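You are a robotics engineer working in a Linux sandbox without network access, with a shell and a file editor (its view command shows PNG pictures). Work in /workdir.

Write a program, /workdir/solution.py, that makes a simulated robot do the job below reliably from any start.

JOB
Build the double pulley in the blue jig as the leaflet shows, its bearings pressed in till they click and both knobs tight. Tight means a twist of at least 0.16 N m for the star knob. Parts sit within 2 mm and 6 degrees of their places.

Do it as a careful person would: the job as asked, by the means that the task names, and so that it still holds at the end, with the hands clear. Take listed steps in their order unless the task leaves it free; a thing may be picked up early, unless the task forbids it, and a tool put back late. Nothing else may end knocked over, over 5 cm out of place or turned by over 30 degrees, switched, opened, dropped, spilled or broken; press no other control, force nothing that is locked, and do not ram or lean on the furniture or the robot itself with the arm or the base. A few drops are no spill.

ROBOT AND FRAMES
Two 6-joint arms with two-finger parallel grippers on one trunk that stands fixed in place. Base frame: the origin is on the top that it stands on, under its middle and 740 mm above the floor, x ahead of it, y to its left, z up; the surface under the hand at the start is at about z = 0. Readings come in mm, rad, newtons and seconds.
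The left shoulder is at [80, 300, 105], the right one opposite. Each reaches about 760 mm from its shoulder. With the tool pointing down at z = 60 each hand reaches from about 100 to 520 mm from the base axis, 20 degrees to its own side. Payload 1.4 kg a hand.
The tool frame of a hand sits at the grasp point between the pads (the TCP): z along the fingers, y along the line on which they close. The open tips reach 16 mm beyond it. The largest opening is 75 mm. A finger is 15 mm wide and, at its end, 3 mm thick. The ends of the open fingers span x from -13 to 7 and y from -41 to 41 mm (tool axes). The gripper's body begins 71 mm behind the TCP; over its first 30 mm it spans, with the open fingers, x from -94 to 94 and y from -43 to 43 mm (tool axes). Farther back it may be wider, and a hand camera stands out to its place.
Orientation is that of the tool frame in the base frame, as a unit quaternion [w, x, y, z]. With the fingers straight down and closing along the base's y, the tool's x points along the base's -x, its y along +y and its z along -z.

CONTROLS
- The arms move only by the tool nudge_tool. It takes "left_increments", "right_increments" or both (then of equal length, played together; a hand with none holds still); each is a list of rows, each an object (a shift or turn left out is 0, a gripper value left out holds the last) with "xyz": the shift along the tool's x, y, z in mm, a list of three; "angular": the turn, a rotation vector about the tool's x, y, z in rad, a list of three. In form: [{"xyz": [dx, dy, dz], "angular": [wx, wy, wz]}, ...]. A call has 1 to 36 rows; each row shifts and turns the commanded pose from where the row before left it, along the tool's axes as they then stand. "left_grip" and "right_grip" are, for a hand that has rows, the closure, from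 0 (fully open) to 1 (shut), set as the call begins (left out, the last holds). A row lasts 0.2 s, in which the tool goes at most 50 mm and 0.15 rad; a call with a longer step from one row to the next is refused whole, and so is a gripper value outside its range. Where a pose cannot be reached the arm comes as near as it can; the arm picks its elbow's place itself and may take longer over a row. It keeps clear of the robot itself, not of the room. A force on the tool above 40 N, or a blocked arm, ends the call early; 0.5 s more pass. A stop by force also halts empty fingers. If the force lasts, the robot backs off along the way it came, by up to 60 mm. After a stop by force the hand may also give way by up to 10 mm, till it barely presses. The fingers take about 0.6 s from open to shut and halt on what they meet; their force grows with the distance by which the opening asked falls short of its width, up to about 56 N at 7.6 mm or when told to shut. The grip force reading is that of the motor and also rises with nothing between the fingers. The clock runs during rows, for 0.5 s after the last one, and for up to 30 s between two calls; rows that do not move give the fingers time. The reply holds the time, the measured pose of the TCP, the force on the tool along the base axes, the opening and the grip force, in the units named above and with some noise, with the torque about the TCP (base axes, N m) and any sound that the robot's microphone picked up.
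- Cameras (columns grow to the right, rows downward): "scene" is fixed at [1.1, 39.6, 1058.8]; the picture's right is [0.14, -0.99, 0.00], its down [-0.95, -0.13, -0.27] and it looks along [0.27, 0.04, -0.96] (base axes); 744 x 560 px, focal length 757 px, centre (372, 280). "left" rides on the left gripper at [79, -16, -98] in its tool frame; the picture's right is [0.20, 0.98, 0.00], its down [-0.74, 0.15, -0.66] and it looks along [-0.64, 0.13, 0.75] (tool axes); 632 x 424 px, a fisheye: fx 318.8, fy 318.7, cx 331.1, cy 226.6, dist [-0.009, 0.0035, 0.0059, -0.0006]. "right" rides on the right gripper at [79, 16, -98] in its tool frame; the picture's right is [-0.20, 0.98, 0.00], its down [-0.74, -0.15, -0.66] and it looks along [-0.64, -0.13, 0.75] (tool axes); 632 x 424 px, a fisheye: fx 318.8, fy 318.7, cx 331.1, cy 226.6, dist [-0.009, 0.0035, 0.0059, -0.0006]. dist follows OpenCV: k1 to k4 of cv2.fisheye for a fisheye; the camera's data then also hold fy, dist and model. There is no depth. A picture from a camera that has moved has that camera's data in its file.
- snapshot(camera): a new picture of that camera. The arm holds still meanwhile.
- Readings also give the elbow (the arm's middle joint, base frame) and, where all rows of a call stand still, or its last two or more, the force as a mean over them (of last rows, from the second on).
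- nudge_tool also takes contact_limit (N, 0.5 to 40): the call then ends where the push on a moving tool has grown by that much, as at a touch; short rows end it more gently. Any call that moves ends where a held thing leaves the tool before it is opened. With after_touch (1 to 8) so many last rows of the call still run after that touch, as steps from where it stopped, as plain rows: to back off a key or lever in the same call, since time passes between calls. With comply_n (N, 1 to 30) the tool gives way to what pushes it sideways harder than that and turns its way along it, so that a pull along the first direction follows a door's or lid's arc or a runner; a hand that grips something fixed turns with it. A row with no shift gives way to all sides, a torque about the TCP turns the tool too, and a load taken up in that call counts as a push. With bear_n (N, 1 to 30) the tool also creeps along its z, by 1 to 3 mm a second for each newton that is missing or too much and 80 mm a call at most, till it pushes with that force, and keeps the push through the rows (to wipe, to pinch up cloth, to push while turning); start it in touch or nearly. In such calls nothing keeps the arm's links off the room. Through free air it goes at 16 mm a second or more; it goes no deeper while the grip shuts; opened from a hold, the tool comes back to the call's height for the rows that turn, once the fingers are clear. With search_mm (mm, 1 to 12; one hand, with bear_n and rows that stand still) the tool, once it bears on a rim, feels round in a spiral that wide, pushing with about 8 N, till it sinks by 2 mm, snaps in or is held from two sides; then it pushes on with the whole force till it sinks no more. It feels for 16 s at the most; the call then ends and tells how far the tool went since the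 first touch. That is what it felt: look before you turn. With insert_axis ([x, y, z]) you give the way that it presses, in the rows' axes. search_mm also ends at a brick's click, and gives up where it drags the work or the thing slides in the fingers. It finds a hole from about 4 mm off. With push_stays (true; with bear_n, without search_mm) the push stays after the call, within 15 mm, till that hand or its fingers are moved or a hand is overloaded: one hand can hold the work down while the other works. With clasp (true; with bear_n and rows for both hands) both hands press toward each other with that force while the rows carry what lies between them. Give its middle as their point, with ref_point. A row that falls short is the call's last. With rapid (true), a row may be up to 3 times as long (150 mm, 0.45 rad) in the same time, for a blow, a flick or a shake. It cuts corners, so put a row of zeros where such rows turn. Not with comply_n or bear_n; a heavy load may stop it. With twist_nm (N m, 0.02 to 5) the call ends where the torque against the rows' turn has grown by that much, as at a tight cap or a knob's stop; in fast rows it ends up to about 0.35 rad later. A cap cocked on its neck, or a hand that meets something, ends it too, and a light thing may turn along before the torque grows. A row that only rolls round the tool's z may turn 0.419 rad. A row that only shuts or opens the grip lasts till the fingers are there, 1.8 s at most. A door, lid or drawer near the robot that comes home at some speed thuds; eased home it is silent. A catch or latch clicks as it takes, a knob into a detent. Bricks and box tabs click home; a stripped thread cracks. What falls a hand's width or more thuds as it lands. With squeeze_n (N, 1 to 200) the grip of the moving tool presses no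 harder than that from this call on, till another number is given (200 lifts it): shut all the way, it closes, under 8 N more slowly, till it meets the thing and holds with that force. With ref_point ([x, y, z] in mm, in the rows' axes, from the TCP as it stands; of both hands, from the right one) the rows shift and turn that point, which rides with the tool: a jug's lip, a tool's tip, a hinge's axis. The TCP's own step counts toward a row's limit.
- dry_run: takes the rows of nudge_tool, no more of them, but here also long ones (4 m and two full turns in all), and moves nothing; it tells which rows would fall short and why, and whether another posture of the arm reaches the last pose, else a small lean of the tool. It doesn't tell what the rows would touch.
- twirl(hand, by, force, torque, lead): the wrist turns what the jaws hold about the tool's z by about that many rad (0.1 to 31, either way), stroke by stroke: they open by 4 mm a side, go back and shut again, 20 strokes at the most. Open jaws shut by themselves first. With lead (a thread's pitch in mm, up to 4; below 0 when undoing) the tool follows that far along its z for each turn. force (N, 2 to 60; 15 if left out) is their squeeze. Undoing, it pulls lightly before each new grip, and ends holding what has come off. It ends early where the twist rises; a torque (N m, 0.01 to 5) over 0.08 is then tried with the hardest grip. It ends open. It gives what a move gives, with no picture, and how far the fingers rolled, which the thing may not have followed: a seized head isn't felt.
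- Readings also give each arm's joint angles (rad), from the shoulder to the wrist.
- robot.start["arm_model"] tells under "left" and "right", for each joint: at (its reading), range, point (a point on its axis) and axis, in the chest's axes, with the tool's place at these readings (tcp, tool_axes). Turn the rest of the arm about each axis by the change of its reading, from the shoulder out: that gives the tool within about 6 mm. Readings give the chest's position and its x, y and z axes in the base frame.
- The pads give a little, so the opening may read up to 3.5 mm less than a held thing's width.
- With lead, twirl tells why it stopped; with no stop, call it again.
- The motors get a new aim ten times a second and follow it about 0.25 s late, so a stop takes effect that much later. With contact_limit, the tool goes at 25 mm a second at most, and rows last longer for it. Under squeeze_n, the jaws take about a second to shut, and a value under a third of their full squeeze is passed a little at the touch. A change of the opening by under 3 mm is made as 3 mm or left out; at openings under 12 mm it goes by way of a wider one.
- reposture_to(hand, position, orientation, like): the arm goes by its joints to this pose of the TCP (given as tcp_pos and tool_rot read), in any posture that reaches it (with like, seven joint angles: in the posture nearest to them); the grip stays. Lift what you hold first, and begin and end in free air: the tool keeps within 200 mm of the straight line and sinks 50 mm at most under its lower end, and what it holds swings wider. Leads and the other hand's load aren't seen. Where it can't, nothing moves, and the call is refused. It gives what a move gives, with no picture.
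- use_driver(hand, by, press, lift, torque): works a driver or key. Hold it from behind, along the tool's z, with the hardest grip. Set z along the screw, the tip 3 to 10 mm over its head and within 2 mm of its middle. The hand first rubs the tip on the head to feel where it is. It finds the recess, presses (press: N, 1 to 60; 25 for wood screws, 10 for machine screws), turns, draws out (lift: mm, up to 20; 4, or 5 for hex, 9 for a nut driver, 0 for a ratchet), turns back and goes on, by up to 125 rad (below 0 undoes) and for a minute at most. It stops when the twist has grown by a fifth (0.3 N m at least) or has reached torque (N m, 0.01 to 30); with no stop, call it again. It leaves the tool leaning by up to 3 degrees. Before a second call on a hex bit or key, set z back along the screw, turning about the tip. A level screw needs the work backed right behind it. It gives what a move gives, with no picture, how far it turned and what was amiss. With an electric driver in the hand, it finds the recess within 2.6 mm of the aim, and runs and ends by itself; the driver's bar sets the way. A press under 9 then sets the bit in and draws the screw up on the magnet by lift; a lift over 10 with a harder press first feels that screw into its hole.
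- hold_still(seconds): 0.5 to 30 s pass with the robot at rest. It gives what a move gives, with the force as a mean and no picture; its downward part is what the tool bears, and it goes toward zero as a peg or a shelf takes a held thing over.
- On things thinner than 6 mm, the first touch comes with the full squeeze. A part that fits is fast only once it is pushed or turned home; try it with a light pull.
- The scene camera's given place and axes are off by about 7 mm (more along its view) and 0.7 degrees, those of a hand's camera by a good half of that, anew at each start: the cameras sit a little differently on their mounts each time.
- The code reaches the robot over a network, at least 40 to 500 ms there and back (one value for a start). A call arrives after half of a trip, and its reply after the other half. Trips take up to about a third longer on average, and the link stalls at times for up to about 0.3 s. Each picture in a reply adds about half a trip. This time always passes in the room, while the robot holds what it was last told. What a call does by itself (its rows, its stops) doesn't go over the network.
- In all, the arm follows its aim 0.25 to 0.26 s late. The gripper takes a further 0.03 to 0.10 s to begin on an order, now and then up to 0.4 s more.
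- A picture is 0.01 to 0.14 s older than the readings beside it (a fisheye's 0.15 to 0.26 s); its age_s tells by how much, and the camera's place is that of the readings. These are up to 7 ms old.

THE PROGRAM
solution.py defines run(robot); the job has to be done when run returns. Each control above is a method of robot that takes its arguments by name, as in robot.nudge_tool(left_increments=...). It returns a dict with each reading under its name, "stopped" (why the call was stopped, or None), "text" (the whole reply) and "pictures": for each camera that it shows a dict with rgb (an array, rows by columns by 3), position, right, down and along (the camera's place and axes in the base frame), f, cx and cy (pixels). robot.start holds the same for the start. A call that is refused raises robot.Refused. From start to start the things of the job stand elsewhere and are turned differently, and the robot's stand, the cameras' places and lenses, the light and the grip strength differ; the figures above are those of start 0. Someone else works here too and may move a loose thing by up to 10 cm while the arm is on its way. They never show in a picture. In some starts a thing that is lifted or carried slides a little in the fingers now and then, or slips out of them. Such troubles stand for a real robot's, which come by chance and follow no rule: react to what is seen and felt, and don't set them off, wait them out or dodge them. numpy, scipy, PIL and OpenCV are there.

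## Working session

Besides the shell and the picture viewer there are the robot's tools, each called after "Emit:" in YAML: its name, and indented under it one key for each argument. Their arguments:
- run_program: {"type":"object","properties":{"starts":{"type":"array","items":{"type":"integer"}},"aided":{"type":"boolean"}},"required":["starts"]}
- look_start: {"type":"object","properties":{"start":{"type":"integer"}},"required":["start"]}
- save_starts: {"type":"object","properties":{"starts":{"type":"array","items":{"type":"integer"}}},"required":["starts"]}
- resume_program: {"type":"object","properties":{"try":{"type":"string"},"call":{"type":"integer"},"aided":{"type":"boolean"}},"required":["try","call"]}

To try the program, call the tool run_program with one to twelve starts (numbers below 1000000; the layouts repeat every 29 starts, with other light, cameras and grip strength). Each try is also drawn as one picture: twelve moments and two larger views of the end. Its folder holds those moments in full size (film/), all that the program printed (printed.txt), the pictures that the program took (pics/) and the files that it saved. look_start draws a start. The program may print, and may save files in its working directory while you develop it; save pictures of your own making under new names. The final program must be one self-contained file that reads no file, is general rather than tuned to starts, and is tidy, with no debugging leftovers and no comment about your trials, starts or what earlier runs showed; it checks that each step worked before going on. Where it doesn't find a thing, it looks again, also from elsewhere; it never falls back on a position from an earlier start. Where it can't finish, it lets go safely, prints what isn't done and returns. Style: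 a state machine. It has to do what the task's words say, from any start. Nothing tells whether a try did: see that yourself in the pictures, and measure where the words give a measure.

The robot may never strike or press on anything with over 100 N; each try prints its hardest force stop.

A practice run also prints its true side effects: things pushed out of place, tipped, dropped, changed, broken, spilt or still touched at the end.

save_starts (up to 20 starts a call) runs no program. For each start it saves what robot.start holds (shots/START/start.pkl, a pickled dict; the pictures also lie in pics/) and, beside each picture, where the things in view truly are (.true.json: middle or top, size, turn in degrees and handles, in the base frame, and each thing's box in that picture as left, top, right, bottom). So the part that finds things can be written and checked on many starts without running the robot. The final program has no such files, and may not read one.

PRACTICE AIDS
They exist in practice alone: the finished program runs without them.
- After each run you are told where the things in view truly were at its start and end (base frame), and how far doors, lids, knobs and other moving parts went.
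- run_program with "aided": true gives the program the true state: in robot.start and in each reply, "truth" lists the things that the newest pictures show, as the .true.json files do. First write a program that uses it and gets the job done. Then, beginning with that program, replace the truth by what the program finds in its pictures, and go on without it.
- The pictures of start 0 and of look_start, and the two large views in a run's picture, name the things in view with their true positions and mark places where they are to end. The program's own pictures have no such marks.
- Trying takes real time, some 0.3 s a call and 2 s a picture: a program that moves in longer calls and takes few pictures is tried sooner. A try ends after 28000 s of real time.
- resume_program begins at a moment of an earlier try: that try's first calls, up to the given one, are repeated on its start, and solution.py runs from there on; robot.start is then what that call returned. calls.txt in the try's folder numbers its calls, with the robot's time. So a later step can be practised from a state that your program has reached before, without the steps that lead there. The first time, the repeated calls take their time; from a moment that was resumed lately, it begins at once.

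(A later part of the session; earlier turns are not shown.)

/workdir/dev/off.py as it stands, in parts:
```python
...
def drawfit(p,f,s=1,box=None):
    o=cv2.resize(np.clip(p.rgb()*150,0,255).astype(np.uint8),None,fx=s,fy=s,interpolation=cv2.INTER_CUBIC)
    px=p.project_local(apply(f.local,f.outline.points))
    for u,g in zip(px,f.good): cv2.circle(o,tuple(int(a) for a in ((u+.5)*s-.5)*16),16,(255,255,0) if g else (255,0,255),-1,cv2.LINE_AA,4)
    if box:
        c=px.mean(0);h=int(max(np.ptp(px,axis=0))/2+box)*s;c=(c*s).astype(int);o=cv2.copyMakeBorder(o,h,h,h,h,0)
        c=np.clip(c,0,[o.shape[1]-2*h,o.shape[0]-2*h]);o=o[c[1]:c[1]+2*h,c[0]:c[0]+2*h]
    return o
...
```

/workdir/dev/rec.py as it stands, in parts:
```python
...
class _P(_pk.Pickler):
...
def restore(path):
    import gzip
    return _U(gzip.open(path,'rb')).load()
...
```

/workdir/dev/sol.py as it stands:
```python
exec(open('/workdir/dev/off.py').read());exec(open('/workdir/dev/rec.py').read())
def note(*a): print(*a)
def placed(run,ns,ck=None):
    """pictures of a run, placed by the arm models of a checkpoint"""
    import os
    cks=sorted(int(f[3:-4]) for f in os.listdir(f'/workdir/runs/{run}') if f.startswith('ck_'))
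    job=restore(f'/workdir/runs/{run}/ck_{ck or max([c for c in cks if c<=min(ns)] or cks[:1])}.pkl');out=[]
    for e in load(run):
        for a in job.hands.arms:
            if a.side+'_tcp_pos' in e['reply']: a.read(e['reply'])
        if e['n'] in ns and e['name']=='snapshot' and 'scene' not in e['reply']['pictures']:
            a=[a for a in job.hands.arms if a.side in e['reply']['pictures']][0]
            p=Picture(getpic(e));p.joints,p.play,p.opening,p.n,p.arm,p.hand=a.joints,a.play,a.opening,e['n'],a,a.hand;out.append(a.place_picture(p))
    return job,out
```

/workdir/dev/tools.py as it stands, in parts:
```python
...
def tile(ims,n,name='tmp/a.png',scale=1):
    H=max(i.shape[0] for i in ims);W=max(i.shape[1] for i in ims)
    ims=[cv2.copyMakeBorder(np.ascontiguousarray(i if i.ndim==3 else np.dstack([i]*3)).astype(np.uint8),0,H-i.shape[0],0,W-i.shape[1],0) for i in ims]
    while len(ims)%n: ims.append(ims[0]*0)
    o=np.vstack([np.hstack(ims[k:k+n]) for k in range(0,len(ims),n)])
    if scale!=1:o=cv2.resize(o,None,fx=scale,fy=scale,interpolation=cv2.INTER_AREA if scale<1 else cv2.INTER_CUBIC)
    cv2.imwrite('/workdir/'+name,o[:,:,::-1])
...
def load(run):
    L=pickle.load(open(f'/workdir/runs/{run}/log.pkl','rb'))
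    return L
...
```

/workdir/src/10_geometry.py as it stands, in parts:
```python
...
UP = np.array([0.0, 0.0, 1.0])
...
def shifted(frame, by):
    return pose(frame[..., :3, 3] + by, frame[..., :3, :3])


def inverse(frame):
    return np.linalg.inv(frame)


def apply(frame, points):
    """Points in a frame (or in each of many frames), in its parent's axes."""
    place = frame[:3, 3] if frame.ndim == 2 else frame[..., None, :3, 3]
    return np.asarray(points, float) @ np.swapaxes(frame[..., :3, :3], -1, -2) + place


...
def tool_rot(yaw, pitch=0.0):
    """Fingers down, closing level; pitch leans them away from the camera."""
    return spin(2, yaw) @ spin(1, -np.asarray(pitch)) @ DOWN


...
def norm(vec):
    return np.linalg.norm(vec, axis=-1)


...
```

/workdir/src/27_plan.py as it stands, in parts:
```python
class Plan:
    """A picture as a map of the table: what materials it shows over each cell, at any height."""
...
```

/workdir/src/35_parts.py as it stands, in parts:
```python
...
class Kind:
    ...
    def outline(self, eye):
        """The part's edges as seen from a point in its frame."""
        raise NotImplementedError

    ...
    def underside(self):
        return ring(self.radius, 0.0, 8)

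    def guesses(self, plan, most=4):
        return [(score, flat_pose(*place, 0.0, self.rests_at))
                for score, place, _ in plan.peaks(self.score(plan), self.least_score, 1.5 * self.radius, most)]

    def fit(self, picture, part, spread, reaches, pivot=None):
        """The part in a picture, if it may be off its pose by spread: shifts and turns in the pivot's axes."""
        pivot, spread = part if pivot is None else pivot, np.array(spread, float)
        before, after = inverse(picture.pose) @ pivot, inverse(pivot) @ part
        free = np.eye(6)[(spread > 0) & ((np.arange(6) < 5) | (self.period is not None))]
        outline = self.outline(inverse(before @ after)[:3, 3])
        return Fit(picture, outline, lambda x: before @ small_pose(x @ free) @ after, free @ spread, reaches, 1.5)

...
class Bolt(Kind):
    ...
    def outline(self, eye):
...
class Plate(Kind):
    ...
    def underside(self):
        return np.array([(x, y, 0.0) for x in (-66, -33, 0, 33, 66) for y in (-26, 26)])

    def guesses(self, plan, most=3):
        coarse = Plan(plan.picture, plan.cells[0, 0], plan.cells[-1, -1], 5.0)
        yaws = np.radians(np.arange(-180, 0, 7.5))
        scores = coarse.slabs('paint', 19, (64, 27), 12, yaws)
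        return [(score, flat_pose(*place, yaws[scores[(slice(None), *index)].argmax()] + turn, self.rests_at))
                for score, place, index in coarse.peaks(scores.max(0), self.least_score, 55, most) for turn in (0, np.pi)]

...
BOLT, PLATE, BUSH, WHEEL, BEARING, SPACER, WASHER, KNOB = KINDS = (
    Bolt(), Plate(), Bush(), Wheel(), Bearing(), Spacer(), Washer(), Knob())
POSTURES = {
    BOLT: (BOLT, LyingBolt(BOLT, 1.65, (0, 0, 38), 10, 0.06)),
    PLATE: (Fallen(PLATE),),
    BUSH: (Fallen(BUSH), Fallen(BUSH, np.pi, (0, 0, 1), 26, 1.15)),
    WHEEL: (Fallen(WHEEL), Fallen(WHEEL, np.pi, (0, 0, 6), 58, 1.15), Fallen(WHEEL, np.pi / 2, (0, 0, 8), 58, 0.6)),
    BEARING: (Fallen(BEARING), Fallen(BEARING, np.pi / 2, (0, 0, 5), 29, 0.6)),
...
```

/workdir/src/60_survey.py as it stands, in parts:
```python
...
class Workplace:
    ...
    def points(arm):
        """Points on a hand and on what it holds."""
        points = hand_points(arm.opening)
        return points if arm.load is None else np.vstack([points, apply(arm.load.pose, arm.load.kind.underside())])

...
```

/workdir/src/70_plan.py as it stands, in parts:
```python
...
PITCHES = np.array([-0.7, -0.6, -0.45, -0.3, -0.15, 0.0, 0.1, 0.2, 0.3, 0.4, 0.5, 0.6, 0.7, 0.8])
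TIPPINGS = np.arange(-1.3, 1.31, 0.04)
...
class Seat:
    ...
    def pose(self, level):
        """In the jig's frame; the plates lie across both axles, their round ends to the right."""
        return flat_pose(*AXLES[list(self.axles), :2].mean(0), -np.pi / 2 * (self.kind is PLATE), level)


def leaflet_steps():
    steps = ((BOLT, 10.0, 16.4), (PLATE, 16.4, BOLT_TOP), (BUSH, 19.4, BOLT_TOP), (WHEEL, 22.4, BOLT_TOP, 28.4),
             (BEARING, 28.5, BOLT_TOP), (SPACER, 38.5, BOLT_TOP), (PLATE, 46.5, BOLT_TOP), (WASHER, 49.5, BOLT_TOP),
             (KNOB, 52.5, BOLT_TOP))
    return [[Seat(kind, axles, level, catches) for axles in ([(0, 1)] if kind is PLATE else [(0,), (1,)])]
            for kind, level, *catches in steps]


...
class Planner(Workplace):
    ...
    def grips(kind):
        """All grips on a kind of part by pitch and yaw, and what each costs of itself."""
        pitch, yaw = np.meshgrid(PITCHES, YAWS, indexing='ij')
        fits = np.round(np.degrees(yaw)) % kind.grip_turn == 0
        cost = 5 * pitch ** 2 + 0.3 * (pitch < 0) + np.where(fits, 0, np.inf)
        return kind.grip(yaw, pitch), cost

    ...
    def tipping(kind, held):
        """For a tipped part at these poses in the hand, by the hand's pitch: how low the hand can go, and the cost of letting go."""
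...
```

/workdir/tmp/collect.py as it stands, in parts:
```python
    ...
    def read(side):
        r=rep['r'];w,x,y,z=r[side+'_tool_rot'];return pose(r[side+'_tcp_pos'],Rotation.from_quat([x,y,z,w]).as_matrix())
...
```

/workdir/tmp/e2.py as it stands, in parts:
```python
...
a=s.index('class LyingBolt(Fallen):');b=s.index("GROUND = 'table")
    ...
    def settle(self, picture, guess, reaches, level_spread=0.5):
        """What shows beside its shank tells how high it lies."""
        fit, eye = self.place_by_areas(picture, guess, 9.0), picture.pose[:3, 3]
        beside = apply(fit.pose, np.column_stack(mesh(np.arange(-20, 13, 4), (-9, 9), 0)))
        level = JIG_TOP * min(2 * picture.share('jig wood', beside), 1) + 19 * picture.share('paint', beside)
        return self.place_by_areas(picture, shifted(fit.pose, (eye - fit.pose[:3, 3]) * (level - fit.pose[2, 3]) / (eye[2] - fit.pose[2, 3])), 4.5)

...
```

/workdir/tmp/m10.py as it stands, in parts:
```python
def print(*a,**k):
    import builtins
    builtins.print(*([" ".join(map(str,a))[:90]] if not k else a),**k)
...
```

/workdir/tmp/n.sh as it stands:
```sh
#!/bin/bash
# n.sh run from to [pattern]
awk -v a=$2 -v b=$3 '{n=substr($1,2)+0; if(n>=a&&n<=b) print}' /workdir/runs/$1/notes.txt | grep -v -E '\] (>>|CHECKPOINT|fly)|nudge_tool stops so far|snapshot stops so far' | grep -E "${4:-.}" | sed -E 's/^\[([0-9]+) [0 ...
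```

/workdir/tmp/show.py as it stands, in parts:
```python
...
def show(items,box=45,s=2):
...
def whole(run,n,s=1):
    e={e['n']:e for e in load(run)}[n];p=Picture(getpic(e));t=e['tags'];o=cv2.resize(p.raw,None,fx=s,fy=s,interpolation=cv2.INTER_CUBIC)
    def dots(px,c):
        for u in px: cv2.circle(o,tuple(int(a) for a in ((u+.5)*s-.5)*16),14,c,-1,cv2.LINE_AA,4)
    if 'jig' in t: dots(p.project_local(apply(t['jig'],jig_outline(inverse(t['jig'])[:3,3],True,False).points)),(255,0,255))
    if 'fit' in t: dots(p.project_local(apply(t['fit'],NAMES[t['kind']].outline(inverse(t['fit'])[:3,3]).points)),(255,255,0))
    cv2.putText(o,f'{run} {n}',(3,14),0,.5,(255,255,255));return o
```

```bash
cd /workdir; echo ==122; grep -n "SETBACK the spacer" runs/026_start122/notes.txt | cut -c1-60; a=$(grep "SETBACK the spacer" runs/026_start122/notes.txt | sed -n 2p | sed -E 's/^\[([0-9]+).*/\1/'); W=140 tmp/n.sh 026_start122 $((a-14)) $((a+110)) 'DROP|DO|gripped|in hand|SETBACK|SEATED|felt|peck' | head -40
```

```text
==122
515:[602 909s 1083] SETBACK the spacer slipped out of the ri
538:[624 943s 1116] SETBACK the spacer slipped out of the ri
600:[686 1040s 1242] SETBACK the spacer slipped out of the r
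618 gripped 18.7
619 in hand 0.9 0.7 [0.4 -0.1 -1.1] [0.7 -2.6] | 0.8 [0.6 -0.1 -1.3] [0.6 -3. ] 18.7 <291,-162 z0-8 y-31 t0>
624 SETBACK the spacer slipped out of the right hand 
624 DROP spacer [321.5 -166.3 88.2] <518,-253 z0-8 y-165 t0> <339,-157 z0-8 y-167 t180>
629 DO spacer on the left right 0.0 False [349.9 -171.6] 0.0 pitch 0.0
638 gripped 19.4
639 in hand 0.9 0.7 [0.4 -0.1 -1.4] [-0.0 -3.7] | 0.7 [0.6 -0.2 -1.7] [-0.0 -4.3] 19.4 <339,-157 z0-8 y-167 t180>
643 in hand 0.9 0.7 [-0.0 0.0 0.0] [-0.0 -0.2] | 0.7 [-0.0 0.0 0.0] [-0.0 -0.8] 19.4 <328,63 z70-80 y140 t176>
648 peck (0, 0) [-0.1 -0.3 0.7 ] -8.0 0.4 <327,65 z55-64 y140 t176>
656 SEATED? spacer on the left 0.5 [0.2 -0.4 3.1] <327,65 z39-47 y141 t180>
670 felt -0.7
670 DO spacer on the right right 1.4 False [536.4 -263.2] 0.0 pitch 0.1
673 DO spacer on the right right 2.2 False [533.3 -259.6] 0.0 pitch 0.6
683 gripped 19.1
684 in hand 0.9 0.7 [0.7 -0.1 -0.1] [0.1 -0.1] | 0.6 [2.6 -0.4 -1.4] [0.1 4.6] 19.1 <518,-253 z0-8 y-165 t0>
686 SETBACK the spacer slipped out of the right hand 
686 DROP spacer [293.1 -73.1 98.6] <249,-152 z0-8 y-169 t180> <327,65 z39-47 y141 t180>
689 SEATED? spacer on the right 0.0 [-0.0 0.0 3.2] <327,65 z39-47 y141 t180>
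691 SEATED? spacer on the right 0.3 [0.1 0.1 10.3] <327,65 z39-47 y141 t180>
706 felt -9.2
706 DO side plate left 0.0 False [435.9 305.9] 0.0 pitch 0.0
718 gripped 55.4
719 in hand 1.0 0.8 [-0.6 -0.0 0.3] [-0.1 0.3 -0. ] | 0.8 [-0.6 -0.0 0.4] [-0.2 0.4 0.0] 55.4 <441,314 z16-19 y-93 t0>
723 in hand 1.0 0.8 [-0.0 -0.0 -0.2] [-0.0 -0.2 -0.0] | 0.8 [-0.0 -0.0 -0.2] [-0.0 -0.2 -0.0] 55.4 <326,25 z68-71 y-90 t0>
729 peck (0, 0) [0.0 -0.4 -0.3 ] -8.1 0.3 <328,24 z49-54 y-90 t1>
```

```bash
cd /workdir && echo ==127; W=120 tmp/n.sh 026_start127 50 330 'DROP|DO|gripped|grasp|SETBACK|tip ' | head -56
```

```text
==127
62 DO axle bolt on the left left 0.0 False [223.7 247.2 ] 0.0 pitch 0.0
71 grasp off [0.7 -0.0 -0.4] <228,237 z0-51 y174 t0>
72 gripped 8.5
78 SETBACK the axle bolt slipped out of the left hand 
78 DROP axle bolt [237.0 254.5 100. ] <276,328 z0-51 y35 t0> <237,294 z-8-22 y-9 t95>
89 DO axle bolt on the left left 0.0 False [274.1 337.0] 0.0 pitch 0.0
91 DO axle bolt on the left left 2.0 False [235.0 287.9] 1.6 pitch 0.4
96 DO axle bolt on the left left 2.0 False [228.7 284.9] 1.6 pitch 0.5
98 DO axle bolt on the left left 5.1 False [235.0 314.1] 1.6 pitch 0.2
100 DO axle bolt on the left left 13.4 False [236.9 316.9] 1.6 pitch 0.4
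113 grasp off [0.5 1.2 -0.6] <237,294 z-8-22 y-9 t95>
114 gripped 18.5
115 SETBACK the grip on the axle bolt is 18 mm wide 
118 DO axle bolt on the left right 2.5 False [236.4 286.5] 1.6 pitch 0.7
121 DO axle bolt on the left right 3.1 False [230.0 283.4] 1.6 pitch 0.6
127 DO axle bolt on the left left 3.1 False [234.0 289.9] 1.6 pitch 0.4
138 DO axle bolt on the left left 0.0 False [274.3 336.4] 0.0 pitch 0.0
140 DO axle bolt on the left left 4.3 False [240.0 285.9] 1.6 pitch 0.3
153 grasp off [-1.1 1.0 -0.5] <239,296 z-8-22 y-3 t95>
154 gripped 18.1
155 SETBACK the grip on the axle bolt is 18 mm wide 
158 DO axle bolt on the left right 4.6 False [235.3 278.5] 1.6 pitch 0.6
165 DO axle bolt on the left left 4.6 False [236.4 290.7] 1.6 pitch 0.3
176 DO axle bolt on the left left 0.0 False [274.4 336.5] 0.0 pitch 0.0
184 grasp off [0.1 -0.2 0.0] <276,328 z0-51 y35 t0>
185 gripped 8.5
220 DO axle bolt on the right left 2.1 False [236.4 319.9 ] 1.6 pitch 0.3
233 grasp off [0.3 -0.6 -1. ] <238,297 z-8-22 y-8 t95>
234 gripped 8.5
234 tip 2.6 [-1.3 -1.2] [1.6 2.1] [100. 540. 81.5]
247 DO axle bolt on the right left 2.0 False [139.3 505.9] 1.6 pitch 0.5
261 grasp off [-0.9 0.1 0.4] <132,504 z-8-22 y38 t95>
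262 gripped 8.5
262 tip 1.7 [-1.1 -1.1] [0.8 0.9] [140. -140. 61.5]
277 DO axle bolt on the right left 2.0 False [177.0 -127.8] 1.6 pitch 0.5
289 grasp off [-2.2 -0.3 1.6] <176,-142 z-8-22 y-65 t95>
290 gripped 8.5
290 tip 1.7 [-1.1 -1.1] [0.8 1.0] [140. -140. 61.5]
304 DO axle bolt on the right left 2.0 False [170.1 -127.3] 1.6 pitch 0.5
316 grasp off [-1.9 0.0 2.0] <169,-143 z-8-22 y117 t95>
317 gripped 8.5
317 tip 1.7 [-1.1 -1.1] [0.8 1. ] [140. -140. 61.5]
```

```bash
cd /workdir && for r in 116 122 125 118 129; do echo == $r;W=120 tmp/n.sh 026_start$r 50 330 'DROP axle|DO axle.* 1.6 pi|SETBACK.*axle|tip |gripped (8|9|[0-7])\.' | awk '{printf "%s; ", $0}' | sed 's/axle bolt//g; s/on the //g' | cut -c1-900; echo; done; python3 - <<'E'
exec(open('/workdir/dev/sol.py').read())
for e in load('026_start127'):
    if 289<=e['n']<=301:
        T=[t for t in (e['reply'].get('truth') or []) if t['name']=='axle bolt' and t['centre'][0]<300]
        print(e['n'],e['name'],np.round(e['reply'].get('left_tcp_pos',[0])),e['reply'].get('left_gripper_width'),[(t['centre'],t['tilt']) for t in T],[l for l in e['reply']['text'].split('\n') if 'heard' in l])
k=POSTURES[BOLT][1];g,own=Planner.grips(k);h,c=Planner.tipping(k,inverse(g))
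for i,p in enumerate(PITCHES):
  for y in (0,30):
    P=pose(rot=tool_rot(0.0,TIPPINGS))@inverse(g[i,y]);tl=np.arccos((P@k.lie)[:,2,2]);j=tl.argmin()
    if tl[j]<.1: print(p,y,round(TIPPINGS[j],2),round(h[i,y,j]+apply(P[j],k.underside())[:,2].min(),1),end=' | ')
E
```

```text
== 116
50 gripped 8.4; 56 SETBACK the  slipped out of the left hand ; 56 DROP  [247.0 16.0 103.1] <178,-11 z-4-17 y26 t95> <204,12 z0-51 y99 t0>; 76 SETBACK the grip  is 18 mm wide ; 94 SETBACK the grip  is 18 mm wide ; 118 gripped 8.4; 118 tip 4.8 [-1.3 -1.2] [3.5 4.1] [200. 520. 81.5]; 148 gripped 8.4; 148 tip 1.8 [-1.1 -1.1] [0.8 0.9] [440. 480. 61.5]; 172 gripped 8.4; 198 gripped 8.4; 308 tip 4.0 [-1.3 -1.2] [3.8 4.3] [220. -200. 81.5]; 

== 122
54 gripped 8.5; 60 SETBACK the  slipped out of the left hand ; 60 DROP  [212.6 15.7 100.6] <432,-40 z0-51 y48 t0> <185,103 z-8-22 y-53 t95>; 78 gripped 8.5; 78 tip 1.3 [-1.1 -1.1] [0.7 0.9] [200. 380. 61.5]; 79 SETBACK the  slipped out of the left hand ; 79 DROP  [199.1 90.6 86.1] <218,108 z-4-17 y0 t95>; 99 gripped 8.5; 99 tip 1.1 [1.1 1.1] [0.7 0.8] [180. -40. 60.3]; 100 SETBACK the  slipped out of the left hand ; 100 DROP  [233.3 89.0 85.3] <432,-40 z0-51 y48 t0> <250,100 z0-26 y-104 t86>; 124 SETBACK the grip  is 18 mm wide ; 143 gripped 7.9; 143 tip 1.3 [1.1 1.1] [0.8 0.9] [180. -80. 60.3]; 175 gripped 8.3; 175 tip 1.3 [-1.1 -1.1] [0.8 0.9] [200. 380. 61.5]; 202 gripped 8.5; 228 gripped 8.5; 

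== 125
53 SETBACK the  slipped out of the right hand ; 53 DROP  [258.0 -180.2 102.0] <173,-170 z-4-17 y50 t95> <416,101 z0-51 y80 t0>; 72 gripped 8.2; 72 tip 1.4 [-1.1 -1.1] [0.8 0.9] [140. -140. 61.5]; 101 gripped 8.3; 101 tip 1.4 [-1.1 -1.1] [0.8 0.9] [140. -140. 61.5]; 129 gripped 8.3; 129 tip 1.4 [-1.1 -1.1] [0.7 0.9] [140. -140. 61.5]; 157 gripped 8.3; 157 tip 1.4 [-1.1 -1.1] [0.8 0.9] [140. -140. 61.5]; 185 gripped 8.3; 185 tip 1.4 [-1.1 -1.1] [0.8 0.9] [140. -140. 61.5]; 208 gripped 8.3; 240 gripped 8.3; 

== 118
87 gripped 8.5; 93 SETBACK the  slipped out of the left hand ; 93 DROP  [390.9 441.5 100.9] <654,243 z0-51 y13 t0> <338,399 z-4-17 y-78 t95>; 112 gripped 8.2; 112 tip 1.1 [-1.1 -1.1] [0.8 1. ] [240. 360. 61.5]; 138 gripped 8.5; 163 gripped 8.8; 

== 129
54 SETBACK the  slipped out of the left hand ; 54 DROP  [153.2 -89.6 100.8] <216,-110 z-8-22 y114 t95> <425,-10 z0-51 y164 t0>; 72 gripped 8.3; 72 tip 1.1 [-1.1 -1.1] [0.8 0.9] [200. 240. 61.5]; 102 gripped 8.3; 102 tip 1.6 [-1.1 -1.1] [0.7 0.9] [320. -460. 61.5]; 128 gripped 8.3; 154 gripped 8.3; 

289 nudge_tool [ 189. -138.   21.] 32.6 [([176.0, -142.0, 7.0], 95)] []
290 nudge_tool [ 188. -137.   21.] 8.5 [([175.0, -140.0, 7.0], 95)] []
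291 nudge_tool [ 187. -139.  101.] 8.5 [([173.0, -143.0, 87.0], 95)] []
292 nudge_tool [ 143. -150.  137.] 8.5 [([137.0, -154.0, 120.0], 5)] []
293 nudge_tool [ 143. -151.   72.] 8.5 [([138.0, -154.0, 56.0], 4)] []
294 nudge_tool [ 145. -151.   69.] 8.5 [([139.0, -154.0, 52.0], 4)] []
295 nudge_tool [ 144. -151.   65.] 8.5 [([139.0, -154.0, 49.0], 4)] []
296 nudge_tool [ 145. -151.   63.] 8.5 [([139.0, -154.0, 46.0], 4)] []
297 nudge_tool [ 145. -152.   60.] 8.5 [([140.0, -154.0, 44.0], 4)] []
298 nudge_tool [ 143. -151.   60.] 8.5 [([140.0, -154.0, 44.0], 3)] []
299 nudge_tool [ 143. -152.   60.] 8.5 [([139.0, -155.0, 44.0], 3)] []
300 nudge_tool [ 142. -152.   60.] 20.4 [([169.0, -143.0, 7.0], 95)] []
301 nudge_tool [ 143. -151.  133.] 20.4 [([169.0, -143.0, 7.0], 95)] []
-0.7 0 0.94 0.0 | -0.6 0 1.06 7.7 | -0.45 0 1.18 22.7 | -0.3 0 1.3 35.9 | 0.3 30 -1.3 40.1 | 0.4 30 -1.26 36.2 | 0.5 30 -1.14 23.3 | 0.6 30 -1.06 14.6 | 0.7 30 -0.94 0.5 | 0.8 30 -0.86 0.0 | 
```

```bash
cd /workdir && cat > tmp/t10.py <<'E'
# collects pictures of lying bolts with their truth in the room frame
exec(open('/workdir/dev/sol.py').read())
out=[]
for r in ('026_start116','026_start122','026_start125','026_start118','026_start127','026_start129'):
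    L={e['n']:e for e in load(r)}
    ns=[n for n,e in L.items() if n<330 and e['name']=='snapshot' and any(t['name']=='axle bolt' and t['tilt']>70 and t['centre'][2]<20 for t in e['reply'].get('truth') or [])]
    job,P=placed(r,ns)
    for p in P:
        t=[t for t in L[p.n]['reply']['truth'] if t['name']=='axle bolt' and t['tilt']>70][0];del p.arm
        out.append((r[-3:],p,t))
import gzip
with gzip.open('tmp/lying.pkl','wb',1) as f: _P(f).dump(out[::2])
print(len(out),out[0][2])
E
python3 tmp/t10.py; cat > tmp/t11.py <<'E'
exec(open('/workdir/dev/sol.py').read())
k=POSTURES[BOLT][1];ims=[];rows=[]
for r,p,t in restore('tmp/lying.pkl'):
    c=np.array(t['centre']);plan=Plan(p,c[:2]-55,c[:2]+55,2.0)
    G=k.guesses(plan,1)
    if not G or norm(p.pose[:3,3]-c)>350: continue
    F=sorted([k.settle(p,g,None) for sc,g in G],key=lambda f:-f.share);f=F[0]
    if f.share<.4: continue
    f.outline=k.outline(inverse(f.local)[:3,3]);f.outline.points=f.outline.points[::3];f.good=np.ones(len(f.outline.points),bool)
    o=cv2.resize(drawfit(p,f,2,16),(160,160),interpolation=cv2.INTER_AREA)
    for i,s in enumerate((f"{r} {p.n}",f'{f.share:.2f} {F[1].share:.2f}')): cv2.putText(o,s,(2,12+143*i),0,.45,(255,255,255))
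    ims.append((F[1].share/f.share,o))
ims.sort(key=lambda a:-a[0]);print(len(ims),np.array([a for a,o in ims]));tile([o for a,o in ims[:30]],10)
E
python3 tmp/t11.py
```

```text
103 {'name': 'axle bolt', 'centre': [178.0, -11.0, 7.0], 'size': [17.0, 20.0, 51.0], 'yaw': 26.0, 'tilt': 95, 'foot_top_z': [-4.0, 17.0]}
49 [0.96 0.92 0.9  0.88 0.87 0.85 0.84 0.84 0.84 0.83 0.82 0.81 0.8  0.8  0.79 0.78 0.78 0.78 0.77 0.76 0.75 0.75 0.75 0.74 0.74 0.74 0.71 0.7  0.69 0.69 0.67 0.66 0.65
 0.64 0.64 0.64 0.63 0.62 0.61 0.59 0.59 0.59 0.58 0.58 0.57 0.57 0.55 0.51 0.5 ]
```

View /workdir/tmp/a.png

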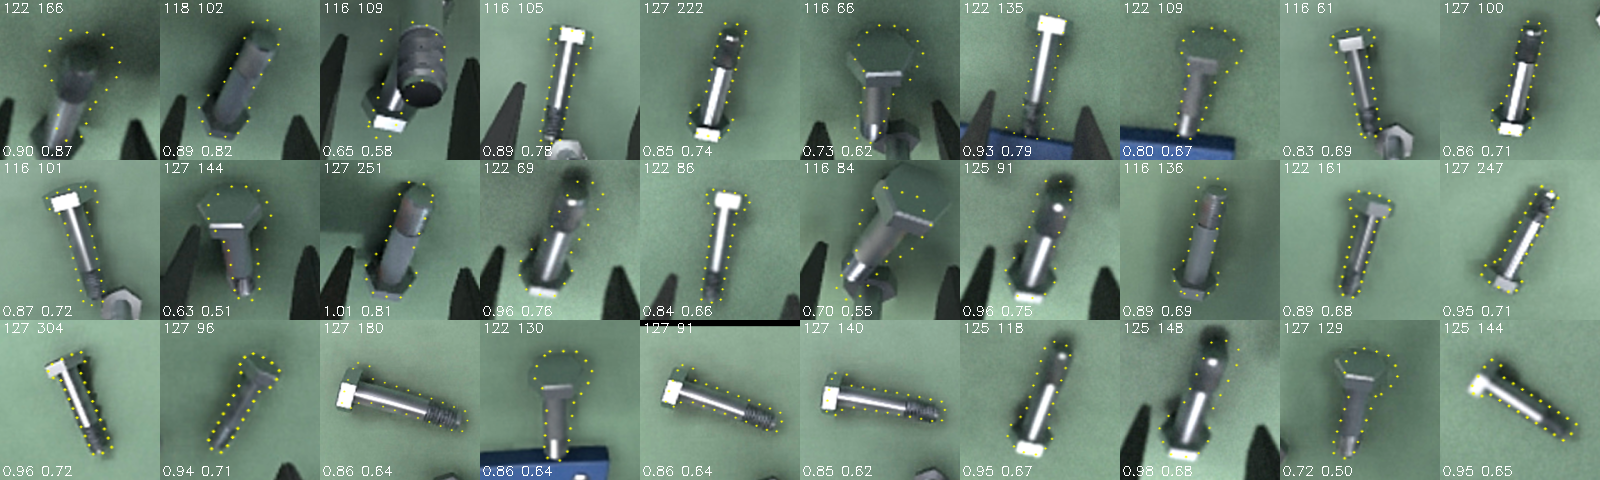

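```bash
cd /workdir && W=130 tmp/n.sh 026_start127 89 104 'fallen|DO|look_at'; W=130 tmp/n.sh 026_start127 140 154 'fallen|DO|look_at|grasp'; python3 - <<'E'
exec(open('tmp/show.py').read())
L=load('026_start127')
print([(e['n'],np.round(e['reply']['left_tcp_pos'])) for e in L if 141<=e['n']<=154 and 'left_tcp_pos' in e['reply']][::3])
ns=[e['n'] for e in L if e['name']=='snapshot' and (100<e['n']<113 or 140<e['n']<154)]
tile([whole('026_start127',n) for n in ns],4,scale=.63)
E
```

```text
89 DO axle bolt on the left left 0.0 False [274.1 337.0] 0.0 pitch 0.0
91 look_at axle bolt 0.8 [0.2 -0.6 0.0]
91 fallen axle bolt 1.6 [235.0 287.9 0. ] 1.0 0.6 0.3 0.3 <237,294 z-8-22 y-9 t95>
91 DO axle bolt on the left left 2.0 False [235.0 287.9] 1.6 pitch 0.4
93 look_at axle bolt 0.5 [-4.4 0.4 0. ]
96 fallen axle bolt 1.6 [228.7 284.9 0. ] 1.0 0.7 0.3 0.2 <237,294 z-8-22 y-9 t95>
96 DO axle bolt on the left left 2.0 False [228.7 284.9] 1.6 pitch 0.5
98 look_at axle bolt 0.5 [7.4 -6.5 0. ]
98 fallen axle bolt 1.6 [235.0 314.1 0. ] 1.0 0.7 0.3 0.3 <237,294 z-8-22 y-9 t95>
98 DO axle bolt on the left left 5.1 False [235.0 314.1] 1.6 pitch 0.2
100 look_at axle bolt 0.8 [1.9 2.7 0. ]
100 fallen axle bolt 1.6 [230.0 283.4 0. ] 1.0 0.7 0.3 0.3 <237,294 z-8-22 y-9 t95>
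100 DO axle bolt on the left left 13.4 False [236.9 316.9] 1.6 pitch 0.4
102 look_at axle bolt 0.7 [0. 0. 0.]
102 fallen axle bolt 1.6 [235.0 287.9 0. ] 1.0 0.8 0.4 0.4 <237,294 z-8-22 y-9 t95>
104 look_at axle bolt 0.5 [1.4 -1.4 0. ]
140 look_at axle bolt 0.9 [0.1 0.1 0.0]
140 fallen axle bolt 1.6 [240.0 285.9 0. ] 1.0 0.6 0.3 0.3 <239,296 z-8-22 y-3 t95>
140 DO axle bolt on the left left 4.3 False [240.0 285.9] 1.6 pitch 0.3
142 look_at axle bolt 0.6 [-8.8 -1.2 0. ]
142 fallen axle bolt 1.6 [231.0 285.3 0. ] 1.0 0.6 0.3 0.3 <239,296 z-8-22 y-3 t95>
144 look_at axle bolt 0.5 [4.2 -6.8 0. ]
153 grasp off [-1.1 1.0 -0.5] <239,296 z-8-22 y-3 t95>
[(141, array([242., 275., 104.])), (146, array([237., 269.,  32.])), (149, array([237., 269.,  22.])), (152, array([236., 269.,  17.]))]
```

View /workdir/tmp/a.png

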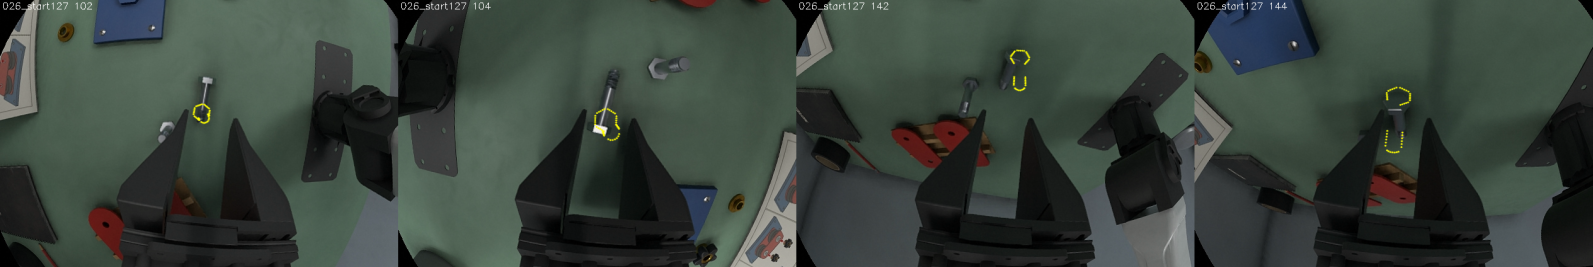

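```bash
cd /workdir && cat > tmp/t12.py <<'E'
exec(open('/workdir/dev/sol.py').read())
import re,collections
def note(*a): pass
seats=[s for ss in leaflet_steps() for s in ss];T=collections.defaultdict(list);F=collections.defaultdict(list)
for r in ('026_start116','026_start122','026_start129','025_start121'):
    N=[(int(m[1]),m[2]) for m in re.finditer(r'\[(\d+) .*SEATED\? ([a-z ]+?) [01]\.',open(f'runs/{r}/notes.txt').read())]
    L={e['n']:e for e in load(r)};job,P=placed(r,[n for n,_ in N]);seenplate=False
    for p,(n,name) in zip(P,N):
        jig=p.pose@L[n]['tags']['jig'];kind=[s for s in seats if s.name==name][0].kind
        if kind is SPACER: seenplate=True
        seat=[s for s in seats if s.name==name][-1 if seenplate else 0]
        def best(s):
            f=max((s.kind.fit(p,shifted(jig@s.pose(s.level),l*UP),(.6,.6,5,0,0,.5 if s.kind is KNOB else .05),(6,3,2)) for l in (0,7)),key=lambda f:f.merit)
            return '%.2f/%.0f'%(f.share,(inverse(jig)@f.pose)[2,3]-s.level)
        T[kind.name].append(best(seat))
        nxt=[s for s in seats[seats.index(seat)+1:] if set(s.axles)&set(seat.axles)]
        if nxt: F[nxt[0].kind.name].append(best(nxt[0]))
for k in T: print(k,'\n  there',' '.join(T[k]).replace('0.','.'),'\n  empty',' '.join(F[k]).replace('0.','.'))
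E
python3 tmp/t12.py; grep -h -B30 '\] felt' runs/02[3-6]*/notes.txt runs/019*/notes.txt | grep -E 'SEATED|felt' | awk '/SEATED/{k=$6" "$5} /felt/{a[k]=a[k]" "sprintf("%.1f",$5)} END{for(k in a) print k,a[k]}' | cut -c1-330
```

```text
axle bolt 
  there .89/-0 .93/-0 .93/-0 .98/-1 .89/1 .95/-0 .93/-2 .95/-2 
  empty 
side plate 
  there .83/-0 .97/-0 .78/-0 .56/-0 .78/-0 .03/-0 .03/-4 .11/-5 .78/0 .95/-1 
  empty .00/0 .00/-0 .03/11 .01/0 .00/-0 .00/0 .14/-3 .00/-0 .00/0 .00/-0 .00/-0 .00/-0 .01/-0 .00/-0 .00/-0 .12/-3 .00/0
flanged bush 
  there .59/-1 .65/-0 .55/-1 .54/-1 .64/-1 .54/-1 .53/2 .67/-1 
  empty .05/-7 .04/-0 .05/-2 .00/-0
pulley wheel 
  there .93/0 .97/0 1.00/-0 .95/-0 .97/-1 1.00/-0 .95/-1 .92/-1 
  empty .49/-4 .21/7 .25/-9 .47/-6 .24/-6 .33/-7 .21/-7 .55/-6
ball bearing 
  there .82/1 .82/1 .81/1 .82/-0 .81/1 .81/1 .81/1 .82/2 
  empty .00/0 .00/0 .00/-0 .00/0 .00/-0 .00/-0 .00/-0 .00/0
spacer 
  there .62/5 .54/1 .55/3 .08/3 .36/10 .72/-0 .55/0 .55/-0 .60/-0 
  empty .36/8 .44/0 .39/10 .45/7 .17/-4 .08/-4 .46/3 .46/3
washer 
  there .67/0 .67/0 .68/-7 .67/-2 .67/1 
  empty .03/9 .00/0 .12/3 .10/3 .12/4 .08/9
star knob 
  there .40/4 .56/1 .43/4 .68/1 .47/2 .42/-1 .45/3 .59/-1 
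  empty .11/-1 .06/-1 .09/-3 .09/6 .10/4
on spacer  -0.9 -0.4 -0.8 -9.2
bearing ball  -0.4 -0.6 -1.6 -1.2 -0.3 -0.6 -0.4 0.1 -0.9 -1.5 -1.8 -0.8 -1.3 0.1
```

```bash
cd /workdir && echo == 116; W=130 tmp/n.sh 026_start116 280 345 'DROP|DO|gripped|SETBACK|tip |robot|fly' | head -20; echo == 125;  W=130 tmp/n.sh 026_start125 300 417 'DROP|DO|gripped|SETBACK|tip |fallen fl|look_at' | head -24; echo == 129;  a=$(grep "SETBACK the side plate sl" runs/026_start129/notes.txt | sed -n 2p | sed -E 's/^\[([0-9]+).*/\1/'); W=130 tmp/n.sh 026_start129 $a $((a+45)) 'DROP|DO|gripped|SETBACK|tip |fallen|look_at|robot' | head -24
```

```text
== 116
283 SETBACK the flanged bush slipped out of the left hand 
283 DROP flanged bush [427.6 50.2 88.8] <463,12 z0-9 y-1 t180> <441,179 z0-9 y34 t0>
288 DO flanged bush on the right left 7.7 False [442.7 1.7] 3.1 pitch 0.7
294 robot: nudge_tool stopped in row 1 (left hand): the force on the tool passed its limit at 49 N (the readings are from after th
294 SETBACK the left arm was stopped on its way 
297 DO flanged bush on the right right 7.7 False [442.5 2.3] 3.1 pitch 0.7
308 gripped 25.2
308 tip 4.0 [-1.3 -1.2] [3.8 4.3] [220. -200. 81.5]
323 DO flanged bush on the right right 0.0 False [182.4 -264.8] 0.0 pitch 0.0
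332 gripped 13.9
== 125
309 DO flanged bush on the right right 0.0 False [435.5 -90.2] 0.0 pitch 0.0
311 look_at flanged bush 0.9 [0.0 -4.7 -0.2]
313 look_at flanged bush 0.9 [-0.2 0.8 -0.5]
319 gripped 14.1
325 SETBACK the flanged bush slipped out of the right hand 
325 DROP flanged bush [442.1 -88.9 92.5] <374,192 z0-9 y-18 t0> <490,-3 z0-9 y83 t180>
330 fallen flanged bush 0.0 [496.0 -13.2 -0.0] 1.0 0.7 0.5 0.3 <490,-3 z0-9 y83 t180>
330 DO flanged bush on the right left 8.2 False [496.0 -13.2] 0.0 pitch 0.4
333 look_at flanged bush 0.6 [-2.9 0.0 0.5]
333 fallen flanged bush 3.1 [489.7 -13.9 -0.6 ] 1.0 0.7 0.6 0.6 <490,-3 z0-9 y83 t180>
333 DO flanged bush on the right left 7.7 False [489.7 -13.9] 3.1 pitch 0.7
335 look_at flanged bush 0.3 [-0.5 -0.0 -0.7]
335 fallen flanged bush 0.0 [491.3 -13.7 3.0] 1.0 0.7 0.5 0.5 <490,-3 z0-9 y83 t180>
335 DO flanged bush on the right right 1.8 False [491.3 -13.7] 0.0 pitch 0.3
338 look_at flanged bush 0.5 [0.8 -0.6 -0.1]
338 fallen flanged bush 3.1 [489.9 -14.0 -0.6 ] 1.0 0.7 0.6 0.6 <490,-3 z0-9 y83 t180>
338 DO flanged bush on the right right 8.5 False [489.9 -14.0] 3.1 pitch 0.7
340 look_at flanged bush 0.0 [-1.4 0.5 -0.5]
343 fallen flanged bush 3.1 [487.3 -11.8 -0.1] 1.0 0.7 0.6 0.4 <490,-3 z0-9 y83 t180>
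343 DO flanged bush on the right left 8.6 False [487.3 -11.8] 3.1 pitch 0.7
346 look_at flanged bush 0.3 [1.1 -2.9 -0.7]
346 fallen flanged bush 0.0 [493.3 -12.9 0.2] 1.0 0.7 0.5 0.5 <490,-3 z0-9 y83 t180>
346 DO flanged bush on the right left 9.5 False [493.3 -12.9] 0.0 pitch 0.3
348 look_at flanged bush 0.5 [-0.5 -1.0 0.5]
== 129
688 robot: nudge_tool stopped in row 14 (left hand): the held thing left the tool
688 SETBACK the side plate slipped out of the left hand 
688 DROP side plate [323.3 29.1 90.7] <386,49 z-1-23 y-95 t19> <327,25 z16-19 y-89 t0>
701 fallen side plate 0.0 [378.8 43.3 3.6] 0.9 0.7 0.5 0.3 <386,49 z-1-23 y-95 t19>
701 DO side plate left 8.7 False [378.8 43.3] 0.0 pitch 0.4
703 look_at side plate 0.7 [-2.7 4.1 6.6]
703 fallen side plate 0.0 [376.1 47.5 10.3] 0.9 0.7 0.6 0.4 <386,49 z-1-23 y-95 t19>
703 DO side plate right 12.6 False [376.1 47.5] 0.0 pitch 0.5
707 look_at side plate 0.8 [-1.9 -0.5 -2.1]
707 fallen side plate 0.0 [374.2 46.9 8.1] 0.9 0.8 0.7 0.6 <386,49 z-1-23 y-95 t19>
709 look_at side plate 0.7 [0.7 0.1 1.4]
712 SETBACK the fingers met something over the side plate 
715 DO side plate left 12.9 False [375.0 47.1] 0.0 pitch 0.5
718 look_at side plate 0.8 [1.7 -0.5 -2.8]
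718 fallen side plate 0.0 [376.7 46.5 6.8] 0.9 0.8 0.6 0.4 <387,49 z0-16 y-94 t12>
720 look_at side plate 0.7 [-0.0 0.0 -1.4]
726 SETBACK the fingers met something over the side plate 
730 DO side plate left 12.9 False [376.7 46.6] 0.0 pitch 0.2
732 look_at side plate 0.8 [-0.0 -0.3 0.2]
732 fallen side plate 0.0 [376.8 46.6 6.5] 0.9 0.8 0.7 0.5 <387,49 z0-16 y-94 t12>
```

```bash
cd /workdir && python3 - <<'E'
exec(open('tmp/show.py').read())
L=load('026_start116')
for e in L:
    if 290<=e['n']<=295 and 'left_tcp_pos' in e['reply']: print(e['n'],e['name'],np.round(e['reply']['left_tcp_pos']),np.round(e['reply']['left_wrist_force']),np.round(e['reply']['left_joint angles'],2))
L=load('026_start118');ns=[e['n'] for e in L if e['name']=='snapshot' and 'left' in e['reply']['pictures'] and e['n']>225]
print(ns[:12])
tile([whole('026_start116',292),whole('026_start125',333),whole('026_start125',335),whole('026_start129',703),whole('026_start129',720),whole('026_start118',ns[6])],3,scale=.8)
E
W=130 tmp/n.sh 026_start118 200 400 'DROP|DO|gripped|SETBACK|tip |fallen fl' | head
```

```text
291 nudge_tool [459.  19.  45.] [ 2. -0. 18.] [0.64 0.44 0.   1.72 0.29 1.67 0.07]
293 nudge_tool [456.  18.  36.] [-2.  2. 36.] [0.64 0.45 0.   1.73 0.28 1.65 0.08]
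294 nudge_tool [457.  16.  44.] [-1.  2. 15.] [0.64 0.44 0.   1.72 0.29 1.64 0.07]
295 nudge_tool [457.  16.  44.] [-1.  2. 15.] [0.64 0.44 0.   1.72 0.29 1.64 0.07]
[235, 237, 239, 245, 255, 258, 261, 263, 265, 271, 275, 291]
212 gripped 55.1
235 DO flanged bush on the left left 0.0 False [405.6 300.0] 0.0 pitch 0.0
244 gripped 13.9
250 SETBACK the flanged bush slipped out of the left hand 
250 DROP flanged bush [402.1 314.2 90.8] <702,450 z0-9 y-138 t0> <498,319 z-5-31 y-63 t85>
261 DO flanged bush on the left left 15.1 False [687.0 460.7] 0.0 pitch 0.8
270 gripped 13.9
362 fallen flanged bush 0.0 [494.6 334.3 -0.0] 1.0 0.7 0.5 0.1 <498,319 z-5-31 y-63 t85>
```

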